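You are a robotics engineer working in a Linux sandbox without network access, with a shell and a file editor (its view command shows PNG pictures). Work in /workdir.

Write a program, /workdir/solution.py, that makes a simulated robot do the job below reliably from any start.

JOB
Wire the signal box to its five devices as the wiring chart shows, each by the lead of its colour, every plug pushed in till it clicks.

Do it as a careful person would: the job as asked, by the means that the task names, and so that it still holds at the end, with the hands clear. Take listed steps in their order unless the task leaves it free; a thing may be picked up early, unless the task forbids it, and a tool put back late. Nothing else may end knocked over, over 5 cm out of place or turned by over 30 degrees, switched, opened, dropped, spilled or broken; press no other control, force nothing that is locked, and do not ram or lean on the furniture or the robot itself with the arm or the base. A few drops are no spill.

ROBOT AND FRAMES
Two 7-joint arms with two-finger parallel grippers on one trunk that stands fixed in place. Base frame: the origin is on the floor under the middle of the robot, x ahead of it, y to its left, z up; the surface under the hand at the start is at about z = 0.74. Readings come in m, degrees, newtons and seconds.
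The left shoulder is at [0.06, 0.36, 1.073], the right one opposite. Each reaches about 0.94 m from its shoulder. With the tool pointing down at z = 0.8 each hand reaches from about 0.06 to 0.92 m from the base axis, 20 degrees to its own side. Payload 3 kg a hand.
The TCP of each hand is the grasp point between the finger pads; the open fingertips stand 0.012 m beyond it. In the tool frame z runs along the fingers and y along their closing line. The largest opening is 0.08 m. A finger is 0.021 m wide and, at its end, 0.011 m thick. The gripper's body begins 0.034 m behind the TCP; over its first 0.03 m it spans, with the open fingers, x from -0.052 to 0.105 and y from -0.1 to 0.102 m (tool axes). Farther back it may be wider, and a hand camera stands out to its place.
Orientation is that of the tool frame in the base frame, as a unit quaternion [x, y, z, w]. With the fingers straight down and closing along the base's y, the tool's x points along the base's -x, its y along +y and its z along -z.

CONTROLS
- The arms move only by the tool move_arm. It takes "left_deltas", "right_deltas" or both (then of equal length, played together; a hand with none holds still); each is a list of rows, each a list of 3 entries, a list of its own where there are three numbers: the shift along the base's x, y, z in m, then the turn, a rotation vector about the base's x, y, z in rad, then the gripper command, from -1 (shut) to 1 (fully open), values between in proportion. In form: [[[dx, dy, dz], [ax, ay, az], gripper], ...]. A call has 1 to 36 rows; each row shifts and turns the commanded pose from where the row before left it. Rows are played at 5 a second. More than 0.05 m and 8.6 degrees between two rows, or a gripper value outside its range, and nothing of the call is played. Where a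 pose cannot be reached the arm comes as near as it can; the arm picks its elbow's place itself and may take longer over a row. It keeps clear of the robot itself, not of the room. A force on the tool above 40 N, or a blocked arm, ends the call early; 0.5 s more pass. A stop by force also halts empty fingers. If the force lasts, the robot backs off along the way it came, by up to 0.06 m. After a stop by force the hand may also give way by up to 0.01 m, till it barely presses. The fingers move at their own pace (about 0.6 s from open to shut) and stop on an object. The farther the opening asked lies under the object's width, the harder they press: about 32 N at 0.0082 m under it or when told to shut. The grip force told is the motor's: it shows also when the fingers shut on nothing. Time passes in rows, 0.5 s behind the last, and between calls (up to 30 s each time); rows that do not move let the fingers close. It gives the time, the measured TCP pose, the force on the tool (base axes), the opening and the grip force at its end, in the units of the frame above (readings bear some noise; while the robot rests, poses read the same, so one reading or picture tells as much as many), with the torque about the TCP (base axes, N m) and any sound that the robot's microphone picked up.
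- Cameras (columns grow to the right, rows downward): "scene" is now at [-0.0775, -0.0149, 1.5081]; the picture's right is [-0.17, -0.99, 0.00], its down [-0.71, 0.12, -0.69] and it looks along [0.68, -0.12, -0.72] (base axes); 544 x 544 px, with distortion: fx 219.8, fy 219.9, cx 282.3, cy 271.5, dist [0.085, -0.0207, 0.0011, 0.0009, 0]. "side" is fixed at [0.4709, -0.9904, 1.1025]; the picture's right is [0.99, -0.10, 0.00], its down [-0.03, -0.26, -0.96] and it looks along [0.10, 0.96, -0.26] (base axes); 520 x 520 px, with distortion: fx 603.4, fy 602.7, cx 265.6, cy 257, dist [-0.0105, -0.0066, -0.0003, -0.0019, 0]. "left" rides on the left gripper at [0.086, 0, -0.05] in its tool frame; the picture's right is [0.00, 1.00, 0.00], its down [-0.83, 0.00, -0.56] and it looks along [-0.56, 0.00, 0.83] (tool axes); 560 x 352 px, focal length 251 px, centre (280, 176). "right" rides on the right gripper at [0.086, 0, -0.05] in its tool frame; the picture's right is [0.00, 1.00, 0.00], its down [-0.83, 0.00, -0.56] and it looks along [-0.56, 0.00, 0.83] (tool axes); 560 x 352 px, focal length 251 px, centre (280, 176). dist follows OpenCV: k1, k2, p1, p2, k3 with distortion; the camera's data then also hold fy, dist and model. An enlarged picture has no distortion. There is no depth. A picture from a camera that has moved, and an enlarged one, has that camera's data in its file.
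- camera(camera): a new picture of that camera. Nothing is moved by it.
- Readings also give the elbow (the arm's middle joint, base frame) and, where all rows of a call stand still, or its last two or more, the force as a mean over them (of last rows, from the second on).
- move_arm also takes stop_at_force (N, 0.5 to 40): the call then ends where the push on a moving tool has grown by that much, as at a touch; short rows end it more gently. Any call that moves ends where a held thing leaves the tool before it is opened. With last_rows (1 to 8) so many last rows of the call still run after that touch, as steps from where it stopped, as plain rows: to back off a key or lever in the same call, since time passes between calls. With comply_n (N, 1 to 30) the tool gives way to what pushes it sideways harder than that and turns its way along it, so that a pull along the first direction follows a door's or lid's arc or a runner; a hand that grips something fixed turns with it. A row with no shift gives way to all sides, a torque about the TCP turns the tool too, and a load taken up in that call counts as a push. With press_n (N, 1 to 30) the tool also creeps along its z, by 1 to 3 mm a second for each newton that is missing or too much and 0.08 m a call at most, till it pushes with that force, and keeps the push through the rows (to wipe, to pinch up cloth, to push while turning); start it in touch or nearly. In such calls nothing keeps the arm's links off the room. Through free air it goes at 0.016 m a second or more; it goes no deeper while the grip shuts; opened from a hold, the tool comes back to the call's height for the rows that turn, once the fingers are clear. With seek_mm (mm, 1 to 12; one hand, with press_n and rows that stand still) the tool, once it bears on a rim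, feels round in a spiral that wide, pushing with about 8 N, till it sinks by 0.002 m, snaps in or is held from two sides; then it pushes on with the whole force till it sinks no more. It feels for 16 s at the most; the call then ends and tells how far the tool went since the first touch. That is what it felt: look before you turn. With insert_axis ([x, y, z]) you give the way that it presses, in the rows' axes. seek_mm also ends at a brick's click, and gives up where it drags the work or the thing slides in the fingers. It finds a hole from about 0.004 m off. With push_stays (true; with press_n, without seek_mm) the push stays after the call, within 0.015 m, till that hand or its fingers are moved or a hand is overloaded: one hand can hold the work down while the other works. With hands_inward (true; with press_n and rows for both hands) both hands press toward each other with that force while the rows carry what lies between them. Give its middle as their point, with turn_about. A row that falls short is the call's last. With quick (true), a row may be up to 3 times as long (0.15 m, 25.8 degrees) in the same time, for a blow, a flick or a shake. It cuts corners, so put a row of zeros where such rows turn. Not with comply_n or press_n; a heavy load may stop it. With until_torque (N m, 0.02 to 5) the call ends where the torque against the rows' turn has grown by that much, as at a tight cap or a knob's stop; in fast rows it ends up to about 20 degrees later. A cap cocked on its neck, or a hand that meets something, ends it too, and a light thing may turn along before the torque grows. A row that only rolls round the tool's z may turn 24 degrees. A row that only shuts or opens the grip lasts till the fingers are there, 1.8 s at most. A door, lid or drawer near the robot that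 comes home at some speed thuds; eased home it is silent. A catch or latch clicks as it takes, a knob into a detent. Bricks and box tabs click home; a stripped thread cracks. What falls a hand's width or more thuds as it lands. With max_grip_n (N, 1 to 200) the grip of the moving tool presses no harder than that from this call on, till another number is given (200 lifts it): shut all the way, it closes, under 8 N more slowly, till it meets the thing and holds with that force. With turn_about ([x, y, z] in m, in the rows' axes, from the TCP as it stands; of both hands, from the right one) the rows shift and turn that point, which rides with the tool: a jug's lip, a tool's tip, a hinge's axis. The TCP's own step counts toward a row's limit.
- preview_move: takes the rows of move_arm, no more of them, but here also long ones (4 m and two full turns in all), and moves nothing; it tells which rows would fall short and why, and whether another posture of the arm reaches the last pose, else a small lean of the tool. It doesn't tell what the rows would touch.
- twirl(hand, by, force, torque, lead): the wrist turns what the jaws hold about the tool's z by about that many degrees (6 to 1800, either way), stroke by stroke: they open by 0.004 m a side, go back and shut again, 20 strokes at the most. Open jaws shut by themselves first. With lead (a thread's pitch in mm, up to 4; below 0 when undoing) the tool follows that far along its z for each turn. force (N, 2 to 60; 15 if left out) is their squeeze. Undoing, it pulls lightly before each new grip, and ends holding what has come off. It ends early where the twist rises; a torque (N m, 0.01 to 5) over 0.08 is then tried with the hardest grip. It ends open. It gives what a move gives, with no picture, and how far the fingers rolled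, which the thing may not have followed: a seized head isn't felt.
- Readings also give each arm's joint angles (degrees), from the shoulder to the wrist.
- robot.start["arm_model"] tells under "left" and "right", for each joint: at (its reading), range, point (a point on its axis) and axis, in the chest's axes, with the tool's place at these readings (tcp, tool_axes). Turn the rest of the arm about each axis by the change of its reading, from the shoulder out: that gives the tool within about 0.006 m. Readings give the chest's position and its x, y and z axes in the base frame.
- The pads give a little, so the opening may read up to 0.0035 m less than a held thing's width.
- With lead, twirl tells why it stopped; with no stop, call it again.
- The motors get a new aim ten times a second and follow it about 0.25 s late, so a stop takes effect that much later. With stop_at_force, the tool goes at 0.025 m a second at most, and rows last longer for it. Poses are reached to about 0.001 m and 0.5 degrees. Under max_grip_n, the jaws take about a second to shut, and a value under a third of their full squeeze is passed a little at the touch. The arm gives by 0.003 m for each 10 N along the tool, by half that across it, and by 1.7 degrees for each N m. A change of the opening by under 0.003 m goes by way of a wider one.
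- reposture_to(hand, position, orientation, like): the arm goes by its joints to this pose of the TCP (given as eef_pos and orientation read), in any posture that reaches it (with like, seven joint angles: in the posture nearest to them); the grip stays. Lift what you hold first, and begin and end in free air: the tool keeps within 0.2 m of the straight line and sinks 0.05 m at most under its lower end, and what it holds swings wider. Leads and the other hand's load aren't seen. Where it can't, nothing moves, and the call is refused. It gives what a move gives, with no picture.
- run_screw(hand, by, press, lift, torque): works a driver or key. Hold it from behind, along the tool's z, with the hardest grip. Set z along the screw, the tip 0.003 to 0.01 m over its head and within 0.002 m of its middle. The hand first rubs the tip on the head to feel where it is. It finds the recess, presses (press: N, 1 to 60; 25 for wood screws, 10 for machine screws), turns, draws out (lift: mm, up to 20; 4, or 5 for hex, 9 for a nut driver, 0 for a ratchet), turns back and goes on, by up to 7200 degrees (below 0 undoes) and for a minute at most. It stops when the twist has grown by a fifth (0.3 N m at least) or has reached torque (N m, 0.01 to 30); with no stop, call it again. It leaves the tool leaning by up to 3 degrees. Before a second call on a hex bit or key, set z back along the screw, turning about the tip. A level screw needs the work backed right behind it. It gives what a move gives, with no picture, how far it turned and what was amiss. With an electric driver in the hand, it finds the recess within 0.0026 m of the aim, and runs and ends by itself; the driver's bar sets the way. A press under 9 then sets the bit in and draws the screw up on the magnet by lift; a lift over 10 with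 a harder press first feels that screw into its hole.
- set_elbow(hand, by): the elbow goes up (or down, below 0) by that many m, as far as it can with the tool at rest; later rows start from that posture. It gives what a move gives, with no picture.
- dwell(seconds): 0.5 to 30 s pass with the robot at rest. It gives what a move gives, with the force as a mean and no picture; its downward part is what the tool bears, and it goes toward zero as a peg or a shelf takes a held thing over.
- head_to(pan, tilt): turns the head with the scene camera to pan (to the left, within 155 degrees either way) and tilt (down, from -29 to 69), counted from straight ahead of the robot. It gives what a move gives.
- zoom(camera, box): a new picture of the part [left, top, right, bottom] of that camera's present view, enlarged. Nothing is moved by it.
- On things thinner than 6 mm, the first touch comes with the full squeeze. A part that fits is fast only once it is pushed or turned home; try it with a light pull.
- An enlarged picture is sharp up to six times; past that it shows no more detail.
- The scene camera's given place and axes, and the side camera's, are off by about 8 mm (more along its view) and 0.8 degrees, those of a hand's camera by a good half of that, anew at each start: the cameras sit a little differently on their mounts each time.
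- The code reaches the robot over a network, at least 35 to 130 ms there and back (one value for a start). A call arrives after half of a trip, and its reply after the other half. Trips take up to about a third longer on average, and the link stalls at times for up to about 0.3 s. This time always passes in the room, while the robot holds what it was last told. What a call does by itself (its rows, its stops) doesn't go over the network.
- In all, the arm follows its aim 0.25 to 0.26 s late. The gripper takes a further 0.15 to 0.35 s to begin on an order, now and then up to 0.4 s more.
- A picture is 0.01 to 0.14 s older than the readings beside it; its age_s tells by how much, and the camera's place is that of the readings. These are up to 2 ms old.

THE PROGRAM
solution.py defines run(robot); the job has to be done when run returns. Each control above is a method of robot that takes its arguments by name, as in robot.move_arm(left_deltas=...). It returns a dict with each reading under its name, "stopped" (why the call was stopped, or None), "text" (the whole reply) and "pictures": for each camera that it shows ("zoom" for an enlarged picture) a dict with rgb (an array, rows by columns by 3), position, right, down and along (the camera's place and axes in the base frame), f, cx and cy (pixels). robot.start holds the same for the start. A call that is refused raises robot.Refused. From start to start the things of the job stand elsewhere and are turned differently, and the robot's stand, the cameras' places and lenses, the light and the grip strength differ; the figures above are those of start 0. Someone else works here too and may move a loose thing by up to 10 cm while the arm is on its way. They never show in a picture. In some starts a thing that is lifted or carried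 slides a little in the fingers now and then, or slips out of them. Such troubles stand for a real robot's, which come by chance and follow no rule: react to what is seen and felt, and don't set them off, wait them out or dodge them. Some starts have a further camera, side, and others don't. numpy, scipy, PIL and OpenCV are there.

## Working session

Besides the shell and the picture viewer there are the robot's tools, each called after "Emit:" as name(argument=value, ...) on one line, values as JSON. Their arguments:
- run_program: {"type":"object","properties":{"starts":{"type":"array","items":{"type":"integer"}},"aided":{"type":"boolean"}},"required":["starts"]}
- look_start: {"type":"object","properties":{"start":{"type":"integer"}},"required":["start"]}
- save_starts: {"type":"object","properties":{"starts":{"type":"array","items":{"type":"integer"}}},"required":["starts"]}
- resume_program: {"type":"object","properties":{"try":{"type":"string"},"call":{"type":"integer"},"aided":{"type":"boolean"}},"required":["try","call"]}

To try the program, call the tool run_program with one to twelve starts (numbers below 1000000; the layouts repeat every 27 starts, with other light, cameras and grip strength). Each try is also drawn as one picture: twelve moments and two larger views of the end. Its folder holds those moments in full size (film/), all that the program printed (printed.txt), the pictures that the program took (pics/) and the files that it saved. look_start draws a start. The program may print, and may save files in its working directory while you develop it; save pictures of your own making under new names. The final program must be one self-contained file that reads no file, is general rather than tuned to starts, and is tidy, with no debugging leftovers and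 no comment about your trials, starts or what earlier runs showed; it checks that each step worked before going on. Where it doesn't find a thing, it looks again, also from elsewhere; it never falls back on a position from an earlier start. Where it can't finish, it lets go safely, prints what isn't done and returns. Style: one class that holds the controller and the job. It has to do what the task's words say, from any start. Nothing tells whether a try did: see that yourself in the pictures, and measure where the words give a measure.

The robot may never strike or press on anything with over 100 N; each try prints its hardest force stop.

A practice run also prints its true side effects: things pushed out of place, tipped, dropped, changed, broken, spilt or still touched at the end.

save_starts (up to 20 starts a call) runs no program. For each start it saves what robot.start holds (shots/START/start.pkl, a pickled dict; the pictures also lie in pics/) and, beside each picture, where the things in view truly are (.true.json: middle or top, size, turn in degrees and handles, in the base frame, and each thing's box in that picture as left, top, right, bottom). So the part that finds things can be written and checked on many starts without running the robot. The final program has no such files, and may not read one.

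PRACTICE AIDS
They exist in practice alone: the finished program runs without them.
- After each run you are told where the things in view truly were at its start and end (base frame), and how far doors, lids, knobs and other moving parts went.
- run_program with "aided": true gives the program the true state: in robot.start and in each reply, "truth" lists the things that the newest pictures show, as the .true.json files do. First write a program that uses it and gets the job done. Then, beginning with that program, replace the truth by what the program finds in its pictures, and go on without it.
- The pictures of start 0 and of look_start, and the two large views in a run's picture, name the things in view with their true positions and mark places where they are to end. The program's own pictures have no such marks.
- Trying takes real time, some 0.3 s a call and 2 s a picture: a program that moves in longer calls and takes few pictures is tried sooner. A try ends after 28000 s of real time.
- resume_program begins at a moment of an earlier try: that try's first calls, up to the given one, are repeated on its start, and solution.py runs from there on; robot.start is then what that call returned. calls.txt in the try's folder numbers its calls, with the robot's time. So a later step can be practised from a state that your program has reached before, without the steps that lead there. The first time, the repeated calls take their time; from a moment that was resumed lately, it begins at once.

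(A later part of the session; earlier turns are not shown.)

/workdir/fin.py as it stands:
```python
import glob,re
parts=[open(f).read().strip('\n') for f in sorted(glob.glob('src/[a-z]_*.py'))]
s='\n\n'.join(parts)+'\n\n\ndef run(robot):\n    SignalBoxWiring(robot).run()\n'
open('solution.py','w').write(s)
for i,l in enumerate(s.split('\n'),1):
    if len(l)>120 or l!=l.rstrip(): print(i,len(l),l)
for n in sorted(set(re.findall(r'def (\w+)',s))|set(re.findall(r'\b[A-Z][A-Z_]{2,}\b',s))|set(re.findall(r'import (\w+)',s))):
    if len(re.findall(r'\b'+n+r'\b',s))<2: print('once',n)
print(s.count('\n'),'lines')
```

View /workdir/tmp/a.png

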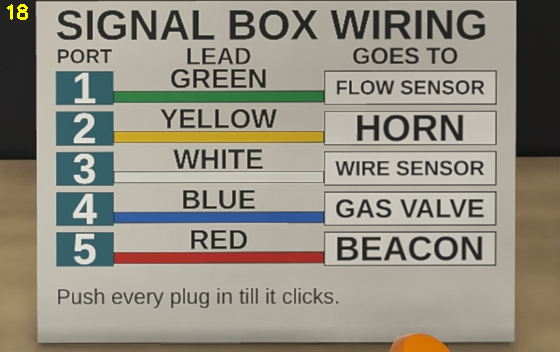

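Emit:
run_program(starts=[108,109,110,111,112,113,114,115,116,117,118,119])

```text
start 108: the program ran to its end; ended at 1009 s after 475 calls; force stops 1, the hardest at 40 N; side effects: none; picture: runs/029_start108/film.png
truly, at the start (base frame, m): blue lead middle [0.686, -0.178, 0.744]; blue plug middle [0.697, 0.086, 0.748], turned 4.0 degrees; blue plug middle [0.648, -0.442, 0.748], turned 172.0 degrees; green lead middle [0.497, -0.066, 0.744]; green plug middle [0.489, 0.2, 0.748], turned 1.0 degrees; green plug middle [0.5, -0.333, 0.748], turned -179.0 degrees; red lead middle [0.622, -0.061, 0.743]; red plug middle [0.629, 0.205, 0.749], turned 179.0 degrees; red plug middle [0.616, -0.328, 0.749], turned 179.0 degrees; yellow lead middle [0.731, -0.093, 0.743]; yellow plug middle [0.732, 0.174, 0.749], turned -177.0 degrees; yellow plug middle [0.727, -0.36, 0.749], turned -1.0 degrees; white lead middle [0.573, -0.069, 0.744]; white plug middle [0.568, 0.197, 0.748], turned 0.0 degrees; white plug middle [0.572, -0.336, 0.748], turned -180.0 degrees; setting torch middle [0.57, 0.504, 0.803], turned -90.0 degrees
truly, at the end (base frame, m): blue lead middle [0.663, 0.042, 0.765]; blue plug middle [0.752, 0.229, 0.78], turned 92.0 degrees; blue plug middle [0.752, -0.077, 0.78], turned 92.0 degrees; green lead middle [0.613, 0.114, 0.759]; green plug middle [0.752, 0.145, 0.78], turned -88.0 degrees; green plug middle [0.752, 0.062, 0.78], turned -90.0 degrees; red lead middle [0.618, -0.137, 0.761]; red plug middle [0.752, -0.122, 0.78], turned -89.0 degrees; red plug middle [0.752, -0.205, 0.78], turned -90.0 degrees; yellow lead middle [0.634, -0.131, 0.755]; yellow plug middle [0.752, 0.016, 0.78], turned -90.0 degrees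; yellow plug middle [0.752, -0.29, 0.78], turned -90.0 degrees; white lead middle [0.646, -0.187, 0.763]; white plug middle [0.752, -0.03, 0.779], turned -85.0 degrees; white plug middle [0.752, -0.375, 0.78], turned -92.0 degrees; setting torch middle [0.57, 0.504, 0.803], turned -90.0 degrees

start 109: the program ran to its end; ended at 699 s after 342 calls; force stops 0; side effects: none; picture: runs/029_start109/film.png
truly, at the start (base frame, m): blue lead middle [0.691, -0.057, 0.744]; blue plug middle [0.717, 0.207, 0.748], turned -2.0 degrees; blue plug middle [0.665, -0.321, 0.748], turned 177.0 degrees; green lead middle [0.504, -0.054, 0.744]; green plug middle [0.493, 0.212, 0.748], turned 2.0 degrees; green plug middle [0.509, -0.321, 0.748], turned -178.0 degrees; red lead middle [0.596, 0.104, 0.743]; red plug middle [0.577, 0.369, 0.749], turned -176.0 degrees; red plug middle [0.615, -0.162, 0.749], turned -176.0 degrees; yellow lead middle [0.702, 0.049, 0.743]; yellow plug middle [0.666, 0.311, 0.749], turned 6.0 degrees; yellow plug middle [0.73, -0.214, 0.749], turned 1.0 degrees; white lead middle [0.583, -0.033, 0.744]; white plug middle [0.544, 0.231, 0.748], turned 8.0 degrees; white plug middle [0.617, -0.297, 0.748], turned -172.0 degrees; long foot plate middle [0.568, -0.485, 0.757], turned -90.0 degrees
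truly, at the end (base frame, m): blue lead middle [0.635, 0.171, 0.758]; blue plug middle [0.752, 0.33, 0.78], turned -87.0 degrees; blue plug middle [0.752, 0.024, 0.78], turned -90.0 degrees; green lead middle [0.614, 0.217, 0.758]; green plug middle [0.752, 0.245, 0.78], turned -89.0 degrees; green plug middle [0.752, 0.162, 0.779], turned -95.0 degrees; red lead middle [0.613, -0.072, 0.76]; red plug middle [0.752, -0.022, 0.78], turned -89.0 degrees; red plug middle [0.752, -0.104, 0.78], turned -92.0 degrees; yellow lead middle [0.633, -0.029, 0.757]; yellow plug middle [0.752, 0.116, 0.78], turned -89.0 degrees; yellow plug middle [0.752, -0.19, 0.78], turned -93.0 degrees; white lead middle [0.641, -0.101, 0.761]; white plug middle [0.752, 0.07, 0.78], turned -88.0 degrees; white plug middle [0.752, -0.275, 0.78], turned -93.0 degrees; short top plate middle [0.662, -0.485, 0.757], turned -88.0 degrees

start 110: the program ran to its end; ended at 810 s after 390 calls; force stops 0; side effects: none; picture: runs/029_start110/film.png
truly, at the start (base frame, m): blue lead middle [0.59, -0.082, 0.743]; blue plug middle [0.59, 0.185, 0.749], turned -179.0 degrees; blue plug middle [0.59, -0.348, 0.749], turned 0.0 degrees; green lead middle [0.439, -0.118, 0.744]; green plug middle [0.443, 0.148, 0.748], turned -2.0 degrees; green plug middle [0.429, -0.384, 0.748], turned 178.0 degrees; red lead middle [0.549, -0.018, 0.743]; red plug middle [0.546, 0.248, 0.749], turned -179.0 degrees; red plug middle [0.553, -0.285, 0.749], turned -179.0 degrees; yellow lead middle [0.669, -0.067, 0.743]; yellow plug middle [0.688, 0.199, 0.749], turned -4.0 degrees; yellow plug middle [0.651, -0.333, 0.749], turned 176.0 degrees; white lead middle [0.506, -0.147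, 0.744]; white plug middle [0.502, 0.12, 0.748], turned 0.0 degrees; white plug middle [0.505, -0.413, 0.748], turned -180.0 degrees; setting torch middle [0.52, 0.504, 0.803], turned -90.0 degrees
truly, at the end (base frame, m): blue lead middle [0.582, 0.077, 0.756]; blue plug middle [0.702, 0.23, 0.78], turned -87.0 degrees; blue plug middle [0.702, -0.076, 0.78], turned -92.0 degrees; green lead middle [0.564, 0.117, 0.758]; green plug middle [0.702, 0.145, 0.78], turned -88.0 degrees; green plug middle [0.702, 0.063, 0.78], turned -93.0 degrees; red lead middle [0.564, -0.173, 0.759]; red plug middle [0.702, -0.122, 0.78], turned -88.0 degrees; red plug middle [0.703, -0.205, 0.78], turned -91.0 degrees; yellow lead middle [0.583, -0.132, 0.757]; yellow plug middle [0.702, 0.016, 0.78], turned -87.0 degrees; yellow plug middle [0.703, -0.29, 0.78], turned -91.0 degrees; white lead middle [0.591, -0.204, 0.76]; white plug middle [0.702, -0.03, 0.78], turned -90.0 degrees; white plug middle [0.703, -0.375, 0.78], turned -89.0 degrees; short top plate middle [0.612, -0.585, 0.757], turned -88.0 degrees

start 111: the program ran to its end; ended at 697 s after 336 calls; force stops 0; side effects: none; picture: runs/029_start111/film.png
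truly, at the start (base frame, m): blue lead middle [0.634, 0.063, 0.743]; blue plug middle [0.672, 0.324, 0.749], turned 176.0 degrees; blue plug middle [0.596, -0.198, 0.749], turned -5.0 degrees; green lead middle [0.464, 0.107, 0.744]; green plug middle [0.49, 0.372, 0.748], turned -6.0 degrees; green plug middle [0.432, -0.158, 0.748], turned 174.0 degrees; red lead middle [0.548, 0.07, 0.746]; red plug middle [0.548, 0.336, 0.748], turned 0.0 degrees; red plug middle [0.513, -0.194, 0.748], turned 166.0 degrees; yellow lead middle [0.639, -0.016, 0.745]; yellow plug middle [0.624, 0.246, 0.748], turned 173.0 degrees; yellow plug middle [0.66, -0.279, 0.748], turned 3.0 degrees; white lead middle [0.531, -0.054, 0.744]; white plug middle [0.504, 0.21, 0.748], turned 7.0 degrees; white plug middle [0.564, -0.317, 0.748], turned -165.0 degrees; setting torch middle [0.52, 0.604, 0.803], turned -90.0 degrees
truly, at the end (base frame, m): blue lead middle [0.583, 0.175, 0.757]; blue plug middle [0.702, 0.33, 0.78], turned -89.0 degrees; blue plug middle [0.702, 0.024, 0.78], turned -90.0 degrees; green lead middle [0.564, 0.218, 0.759]; green plug middle [0.702, 0.245, 0.78], turned -88.0 degrees; green plug middle [0.702, 0.163, 0.78], turned -93.0 degrees; red lead middle [0.563, -0.049, 0.761]; red plug middle [0.702, -0.021, 0.78], turned -91.0 degrees; red plug middle [0.702, -0.105, 0.78], turned -91.0 degrees; yellow lead middle [0.582, -0.034, 0.757]; yellow plug middle [0.702, 0.116, 0.78], turned -89.0 degrees; yellow plug middle [0.702, -0.19, 0.78], turned -92.0 degrees; white lead middle [0.591, -0.106, 0.763]; white plug middle [0.702, 0.07, 0.78], turned -89.0 degrees; white plug middle [0.702, -0.275, 0.78], turned -92.0 degrees; short top plate middle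 [0.612, -0.485, 0.757], turned -88.0 degrees

start 112: the program ran to its end; ended at 1186 s after 580 calls; force stops 1, the hardest at 40 N; side effects: none; picture: runs/029_start112/film.png
truly, at the start (base frame, m): blue lead middle [0.606, -0.088, 0.743]; blue plug middle [0.6, 0.178, 0.749], turned -6.0 degrees; blue plug middle [0.611, -0.355, 0.749], turned 1.0 degrees; green lead middle [0.463, 0.106, 0.744]; green plug middle [0.487, 0.371, 0.748], turned -6.0 degrees; green plug middle [0.433, -0.159, 0.748], turned 174.0 degrees; red lead middle [0.563, 0.096, 0.744]; red plug middle [0.581, 0.361, 0.748], turned 177.0 degrees; red plug middle [0.558, -0.17, 0.748], turned 3.0 degrees; yellow lead middle [0.679, -0.032, 0.743]; yellow plug middle [0.68, 0.235, 0.749], turned 0.0 degrees; yellow plug middle [0.678, -0.298, 0.749], turned 180.0 degrees; white lead middle [0.534, -0.057, 0.744]; white plug middle [0.519, 0.209, 0.748], turned 3.0 degrees; white plug middle [0.545, -0.323, 0.748], turned -177.0 degrees; short top plate middle [0.612, -0.485, 0.757], turned -88.0 degrees
truly, at the end (base frame, m): blue lead middle [0.582, 0.165, 0.759]; blue plug middle [0.702, 0.329, 0.78], turned -86.0 degrees; blue plug middle [0.702, 0.024, 0.78], turned -89.0 degrees; green lead middle [0.563, 0.211, 0.759]; green plug middle [0.702, 0.245, 0.78], turned -90.0 degrees; green plug middle [0.702, 0.162, 0.78], turned -90.0 degrees; red lead middle [0.567, -0.041, 0.758]; red plug middle [0.702, -0.022, 0.78], turned -89.0 degrees; red plug middle [0.702, -0.105, 0.78], turned -91.0 degrees; yellow lead middle [0.583, -0.029, 0.759]; yellow plug middle [0.702, 0.116, 0.78], turned -90.0 degrees; yellow plug middle [0.702, -0.19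, 0.78], turned -90.0 degrees; white lead middle [0.591, -0.106, 0.763]; white plug middle [0.702, 0.07, 0.78], turned -89.0 degrees; white plug middle [0.702, -0.275, 0.78], turned -91.0 degrees; setting torch middle [0.52, 0.604, 0.803], turned -90.0 degrees

start 113: the program ran to its end; ended at 874 s after 419 calls; force stops 0; side effects: none; picture: runs/029_start113/film.png
truly, at the start (base frame, m): blue lead middle [0.662, -0.092, 0.745]; blue plug middle [0.65, 0.175, 0.748], turned 1.0 degrees; blue plug middle [0.664, -0.359, 0.748], turned -180.0 degrees; green lead middle [0.453, 0.034, 0.744]; green plug middle [0.456, 0.3, 0.748], turned -1.0 degrees; green plug middle [0.445, -0.233, 0.748], turned 179.0 degrees; red lead middle [0.566, 0.028, 0.743]; red plug middle [0.578, 0.294, 0.749], turned 177.0 degrees; red plug middle [0.553, -0.238, 0.749], turned 177.0 degrees; yellow lead middle [0.659, 0.028, 0.743]; yellow plug middle [0.688, 0.293, 0.749], turned -6.0 degrees; yellow plug middle [0.63, -0.237, 0.749], turned 174.0 degrees; white lead middle [0.527, 0.062, 0.744]; white plug middle [0.533, 0.328, 0.748], turned -2.0 degrees; white plug middle [0.514, -0.204, 0.748], turned 178.0 degrees; setting torch middle [0.52, 0.604, 0.803], turned -90.0 degrees
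truly, at the end (base frame, m): blue lead middle [0.602, 0.143, 0.762]; blue plug middle [0.702, 0.329, 0.78], turned -87.0 degrees; blue plug middle [0.702, 0.024, 0.78], turned -89.0 degrees; green lead middle [0.564, 0.217, 0.758]; green plug middle [0.702, 0.245, 0.78], turned -87.0 degrees; green plug middle [0.702, 0.162, 0.78], turned -92.0 degrees; red lead middle [0.565, -0.055, 0.76]; red plug middle [0.702, -0.021, 0.78], turned 89.0 degrees; red plug middle [0.702, -0.105, 0.78], turned 91.0 degrees; yellow lead middle [0.588, -0.028, 0.756]; yellow plug middle [0.702, 0.116, 0.78], turned -91.0 degrees; yellow plug middle [0.702, -0.19, 0.78], turned -92.0 degrees; white lead middle [0.595, -0.088, 0.761]; white plug middle [0.702, 0.07, 0.78], turned -89.0 degrees; white plug middle [0.702, -0.275, 0.78], turned -93.0 degrees; gold locating pin middle [0.675, 0.545, 0.769], turned -90.0 degrees

start 114: the program ran to its end; ended at 934 s after 442 calls; force stops 1, the hardest at 40 N; side effects: none; picture: runs/029_start114/film.png
truly, at the start (base frame, m): blue lead middle [0.638, -0.006, 0.743]; blue plug middle [0.634, 0.261, 0.749], turned -179.0 degrees; blue plug middle [0.642, -0.272, 0.749], turned 1.0 degrees; green lead middle [0.497, -0.039, 0.744]; green plug middle [0.506, 0.228, 0.748], turned -2.0 degrees; green plug middle [0.483, -0.305, 0.748], turned 178.0 degrees; red lead middle [0.555, 0.048, 0.744]; red plug middle [0.537, 0.313, 0.748], turned -178.0 degrees; red plug middle [0.585, -0.216, 0.748], turned 7.0 degrees; yellow lead middle [0.743, 0.034, 0.743]; yellow plug middle [0.743, 0.3, 0.749], turned 0.0 degrees; yellow plug middle [0.742, -0.233, 0.749], turned 180.0 degrees; white lead middle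 [0.595, -0.103, 0.745]; white plug middle [0.622, 0.159, 0.748], turned -177.0 degrees; white plug middle [0.558, -0.365, 0.748], turned -1.0 degrees; setting torch middle [0.57, 0.554, 0.803], turned -90.0 degrees
truly, at the end (base frame, m): blue lead middle [0.635, 0.125, 0.757]; blue plug middle [0.752, 0.28, 0.78], turned -90.0 degrees; blue plug middle [0.752, -0.026, 0.78], turned -92.0 degrees; green lead middle [0.62, 0.125, 0.758]; green plug middle [0.752, 0.195, 0.78], turned -90.0 degrees; green plug middle [0.752, 0.112, 0.78], turned -91.0 degrees; red lead middle [0.614, -0.126, 0.76]; red plug middle [0.752, -0.072, 0.78], turned 91.0 degrees; red plug middle [0.753, -0.155, 0.78], turned 91.0 degrees; yellow lead middle [0.642, -0.056, 0.76]; yellow plug middle [0.752, 0.066, 0.78], turned -89.0 degrees; yellow plug middle [0.753, -0.24, 0.78], turned -91.0 degrees; white lead middle [0.644, -0.152, 0.76]; white plug middle [0.752, 0.02, 0.78], turned 90.0 degrees; white plug middle [0.753, -0.324, 0.78], turned 89.0 degrees; gold locating pin middle [0.725, 0.495, 0.769], turned -90.0 degrees

start 115: the program ran to its end; ended at 924 s after 415 calls; force stops 0; side effects: none; picture: runs/029_start115/film.png
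truly, at the start (base frame, m): blue lead middle [0.622, -0.141, 0.746]; blue plug middle [0.605, 0.125, 0.748], turned 3.0 degrees; blue plug middle [0.644, -0.407, 0.748], turned -172.0 degrees; green lead middle [0.448, -0.093, 0.744]; green plug middle [0.444, 0.173, 0.748], turned 0.0 degrees; green plug middle [0.446, -0.36, 0.748], turned -180.0 degrees; red lead middle [0.545, -0.116, 0.743]; red plug middle [0.548, 0.15, 0.749], turned 179.0 degrees; red plug middle [0.543, -0.383, 0.749], turned 180.0 degrees; yellow lead middle [0.609, -0.03, 0.744]; yellow plug middle [0.558, 0.23, 0.748], turned 5.0 degrees; yellow plug middle [0.647, -0.29, 0.748], turned 179.0 degrees; white lead middle [0.508, -0.031, 0.744]; white plug middle [0.511, 0.236, 0.748], turned -1.0 degrees; white plug middle [0.499, -0.297, 0.748], turned 179.0 degrees; gold locating pin middle [0.675, 0.445, 0.769], turned -90.0 degrees
truly, at the end (base frame, m): blue lead middle [0.587, 0.058, 0.76]; blue plug middle [0.702, 0.23, 0.78], turned -89.0 degrees; blue plug middle [0.702, -0.076, 0.78], turned -90.0 degrees; green lead middle [0.564, 0.117, 0.758]; green plug middle [0.702, 0.145, 0.78], turned -87.0 degrees; green plug middle [0.702, 0.062, 0.78], turned -93.0 degrees; red lead middle [0.57, -0.141, 0.759]; red plug middle [0.702, -0.122, 0.78], turned -90.0 degrees; red plug middle [0.702, -0.205, 0.78], turned -88.0 degrees; yellow lead middle [0.582, -0.135, 0.757]; yellow plug middle [0.702, 0.016, 0.78], turned -87.0 degrees; yellow plug middle [0.703, -0.29, 0.78], turned -90.0 degrees; white lead middle [0.59, -0.205, 0.765]; white plug middle [0.702, -0.03, 0.78], turned -88.0 degrees; white plug middle [0.702, -0.375, 0.779], turned -94.0 degrees; gold locating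 pin middle [0.675, 0.445, 0.769], turned -90.0 degrees

start 116: the program ran to its end; ended at 1149 s after 535 calls; force stops 0; side effects: none; picture: runs/029_start116/film.png
truly, at the start (base frame, m): blue lead middle [0.625, -0.239, 0.744]; blue plug middle [0.632, 0.027, 0.748], turned 178.0 degrees; blue plug middle [0.625, -0.505, 0.748], turned -1.0 degrees; green lead middle [0.415, -0.055, 0.744]; green plug middle [0.411, 0.212, 0.748], turned 0.0 degrees; green plug middle [0.413, -0.321, 0.748], turned -180.0 degrees; red lead middle [0.531, -0.143, 0.743]; red plug middle [0.517, 0.124, 0.749], turned -177.0 degrees; red plug middle [0.545, -0.409, 0.749], turned -177.0 degrees; yellow lead middle [0.612, -0.136, 0.743]; yellow plug middle [0.621, 0.13, 0.749], turned -3.0 degrees; yellow plug middle [0.604, -0.402, 0.749], turned 178.0 degrees; white lead middle [0.459, -0.211, 0.744]; white plug middle [0.437, 0.054, 0.748], turned 4.0 degrees; white plug middle [0.475, -0.478, 0.748], turned -176.0 degrees; setting torch middle [0.47, 0.454, 0.803], turned -90.0 degrees
truly, at the end (base frame, m): blue lead middle [0.533, 0.024, 0.758]; blue plug middle [0.652, 0.18, 0.78], turned 89.0 degrees; blue plug middle [0.653, -0.126, 0.78], turned 91.0 degrees; green lead middle [0.513, 0.067, 0.758]; green plug middle [0.652, 0.095, 0.78], turned -87.0 degrees; green plug middle [0.652, 0.012, 0.78], turned -93.0 degrees; red lead middle [0.519, -0.206, 0.759]; red plug middle [0.652, -0.171, 0.78], turned -90.0 degrees; red plug middle [0.653, -0.255, 0.78], turned -91.0 degrees; yellow lead middle [0.534, -0.19, 0.759]; yellow plug middle [0.652, -0.034, 0.78], turned -90.0 degrees; yellow plug middle [0.653, -0.34, 0.78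], turned -90.0 degrees; white lead middle [0.54, -0.254, 0.766]; white plug middle [0.652, -0.08, 0.78], turned -91.0 degrees; white plug middle [0.653, -0.425, 0.78], turned -92.0 degrees; setting torch middle [0.47, 0.454, 0.803], turned -90.0 degrees

start 117: the program ran to its end; ended at 730 s after 349 calls; force stops 1, the hardest at 40 N; side effects: none; picture: runs/029_start117/film.png
truly, at the start (base frame, m): blue lead middle [0.564, 0.007, 0.743]; blue plug middle [0.511, 0.268, 0.749], turned -169.0 degrees; blue plug middle [0.617, -0.254, 0.749], turned 11.0 degrees; green lead middle [0.433, 0.001, 0.744]; green plug middle [0.46, 0.267, 0.748], turned -6.0 degrees; green plug middle [0.379, -0.258, 0.748], turned 162.0 degrees; red lead middle [0.484, -0.166, 0.743]; red plug middle [0.496, 0.1, 0.749], turned 178.0 degrees; red plug middle [0.473, -0.432, 0.749], turned 178.0 degrees; yellow lead middle [0.587, -0.128, 0.745]; yellow plug middle [0.633, 0.135, 0.748], turned 171.0 degrees; yellow plug middle [0.55, -0.392, 0.748], turned -9.0 degrees; white lead middle [0.403, -0.091, 0.745]; white plug middle [0.425, 0.173, 0.748], turned -3.0 degrees; white plug middle [0.42, -0.353, 0.748], turned -174.0 degrees; setting torch middle [0.47, 0.504, 0.803], turned -90.0 degrees
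truly, at the end (base frame, m): blue lead middle [0.532, 0.075, 0.757]; blue plug middle [0.652, 0.23, 0.78], turned -88.0 degrees; blue plug middle [0.652, -0.076, 0.78], turned -92.0 degrees; green lead middle [0.514, 0.108, 0.764]; green plug middle [0.652, 0.145, 0.78], turned 91.0 degrees; green plug middle [0.652, 0.062, 0.78], turned -90.0 degrees; red lead middle [0.514, -0.163, 0.757]; red plug middle [0.652, -0.122, 0.779], turned -87.0 degrees; red plug middle [0.652, -0.205, 0.78], turned -92.0 degrees; yellow lead middle [0.532, -0.133, 0.758]; yellow plug middle [0.652, 0.016, 0.78], turned -89.0 degrees; yellow plug middle [0.652, -0.29, 0.78], turned -92.0 degrees; white lead middle [0.539, -0.206, 0.765]; white plug middle [0.652, -0.03, 0.78], turned -89.0 degrees; white plug middle [0.652, -0.375, 0.78], turned -92.0 degrees; setting torch middle [0.47, 0.504, 0.803], turned -90.0 degrees

start 118: the program ran to its end; ended at 1165 s after 549 calls; force stops 0; side effects: none; picture: runs/029_start118/film.png
truly, at the start (base frame, m): blue lead middle [0.629, -0.095, 0.745]; blue plug middle [0.613, 0.17, 0.748], turned -3.0 degrees; blue plug middle [0.631, -0.361, 0.748], turned 175.0 degrees; green lead middle [0.496, -0.055, 0.744]; green plug middle [0.516, 0.21, 0.748], turned -10.0 degrees; green plug middle [0.486, -0.321, 0.748], turned 178.0 degrees; red lead middle [0.619, 0.004, 0.744]; red plug middle [0.641, 0.267, 0.748], turned -178.0 degrees; red plug middle [0.606, -0.258, 0.748], turned 5.0 degrees; yellow lead middle [0.691, -0.074, 0.743]; yellow plug middle [0.674, 0.192, 0.749], turned 4.0 degrees; yellow plug middle [0.709, -0.34, 0.749], turned -176.0 degrees; white lead middle [0.52, 0.044, 0.744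]; white plug middle [0.485, 0.308, 0.748], turned 6.0 degrees; white plug middle [0.549, -0.221, 0.748], turned -173.0 degrees; setting torch middle [0.57, 0.554, 0.803], turned -90.0 degrees
truly, at the end (base frame, m): blue lead middle [0.631, 0.126, 0.762]; blue plug middle [0.752, 0.28, 0.78], turned -90.0 degrees; blue plug middle [0.752, -0.026, 0.78], turned -89.0 degrees; green lead middle [0.64, 0.102, 0.764]; green plug middle [0.752, 0.195, 0.78], turned 90.0 degrees; green plug middle [0.752, 0.112, 0.78], turned 91.0 degrees; red lead middle [0.625, -0.09, 0.759]; red plug middle [0.752, -0.072, 0.78], turned 90.0 degrees; red plug middle [0.753, -0.155, 0.78], turned 90.0 degrees; yellow lead middle [0.633, -0.072, 0.757]; yellow plug middle [0.752, 0.066, 0.78], turned -89.0 degrees; yellow plug middle [0.752, -0.239, 0.78], turned -94.0 degrees; white lead middle [0.646, -0.133, 0.766]; white plug middle [0.752, 0.021, 0.78], turned -90.0 degrees; white plug middle [0.752, -0.324, 0.78], turned -94.0 degrees; setting torch middle [0.57, 0.554, 0.803], turned -90.0 degrees

start 119: the program ran to its end; ended at 777 s after 373 calls; force stops 0; side effects: none; picture: runs/029_start119/film.png
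truly, at the start (base frame, m): blue lead middle [0.59, -0.133, 0.743]; blue plug middle [0.593, 0.134, 0.749], turned -6.0 degrees; blue plug middle [0.586, -0.399, 0.749], turned -1.0 degrees; green lead middle [0.448, -0.112, 0.744]; green plug middle [0.447, 0.155, 0.748], turned 0.0 degrees; green plug middle [0.444, -0.378, 0.748], turned 180.0 degrees; red lead middle [0.546, -0.171, 0.743]; red plug middle [0.551, 0.095, 0.749], turned 179.0 degrees; red plug middle [0.54, -0.438, 0.749], turned 179.0 degrees; yellow lead middle [0.682, -0.16, 0.743]; yellow plug middle [0.685, 0.107, 0.749], turned -1.0 degrees; yellow plug middle [0.679, -0.426, 0.749], turned 179.0 degrees; white lead middle [0.498, -0.126, 0.744]; white plug middle [0.504, 0.14, 0.748], turned -2.0 degrees; white plug middle [0.487, -0.393, 0.748], turned 178.0 degrees; wiring chart middle [0.917, -0.009, 0.873], turned -86.0 degrees
truly, at the end (base frame, m): blue lead middle [0.583, 0.029, 0.756]; blue plug middle [0.702, 0.18, 0.779], turned -87.0 degrees; blue plug middle [0.702, -0.125, 0.78], turned -92.0 degrees; green lead middle [0.564, 0.067, 0.758]; green plug middle [0.702, 0.095, 0.78], turned -88.0 degrees; green plug middle [0.702, 0.012, 0.779], turned -94.0 degrees; red lead middle [0.565, -0.227, 0.757]; red plug middle [0.702, -0.172, 0.78], turned -92.0 degrees; red plug middle [0.702, -0.255, 0.78], turned -93.0 degrees; yellow lead middle [0.584, -0.182, 0.757]; yellow plug middle [0.702, -0.033, 0.779], turned 85.0 degrees; yellow plug middle [0.702, -0.34, 0.78], turned 91.0 degrees; white lead middle [0.591, -0.251, 0.765]; white plug middle [0.702, -0.079, 0.78], turned -91.0 degrees; white plug middle [0.703, -0.425, 0.78], turned -92.0 degrees; short top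 plate middle [0.612, -0.635, 0.757], turned -88.0 degrees
```

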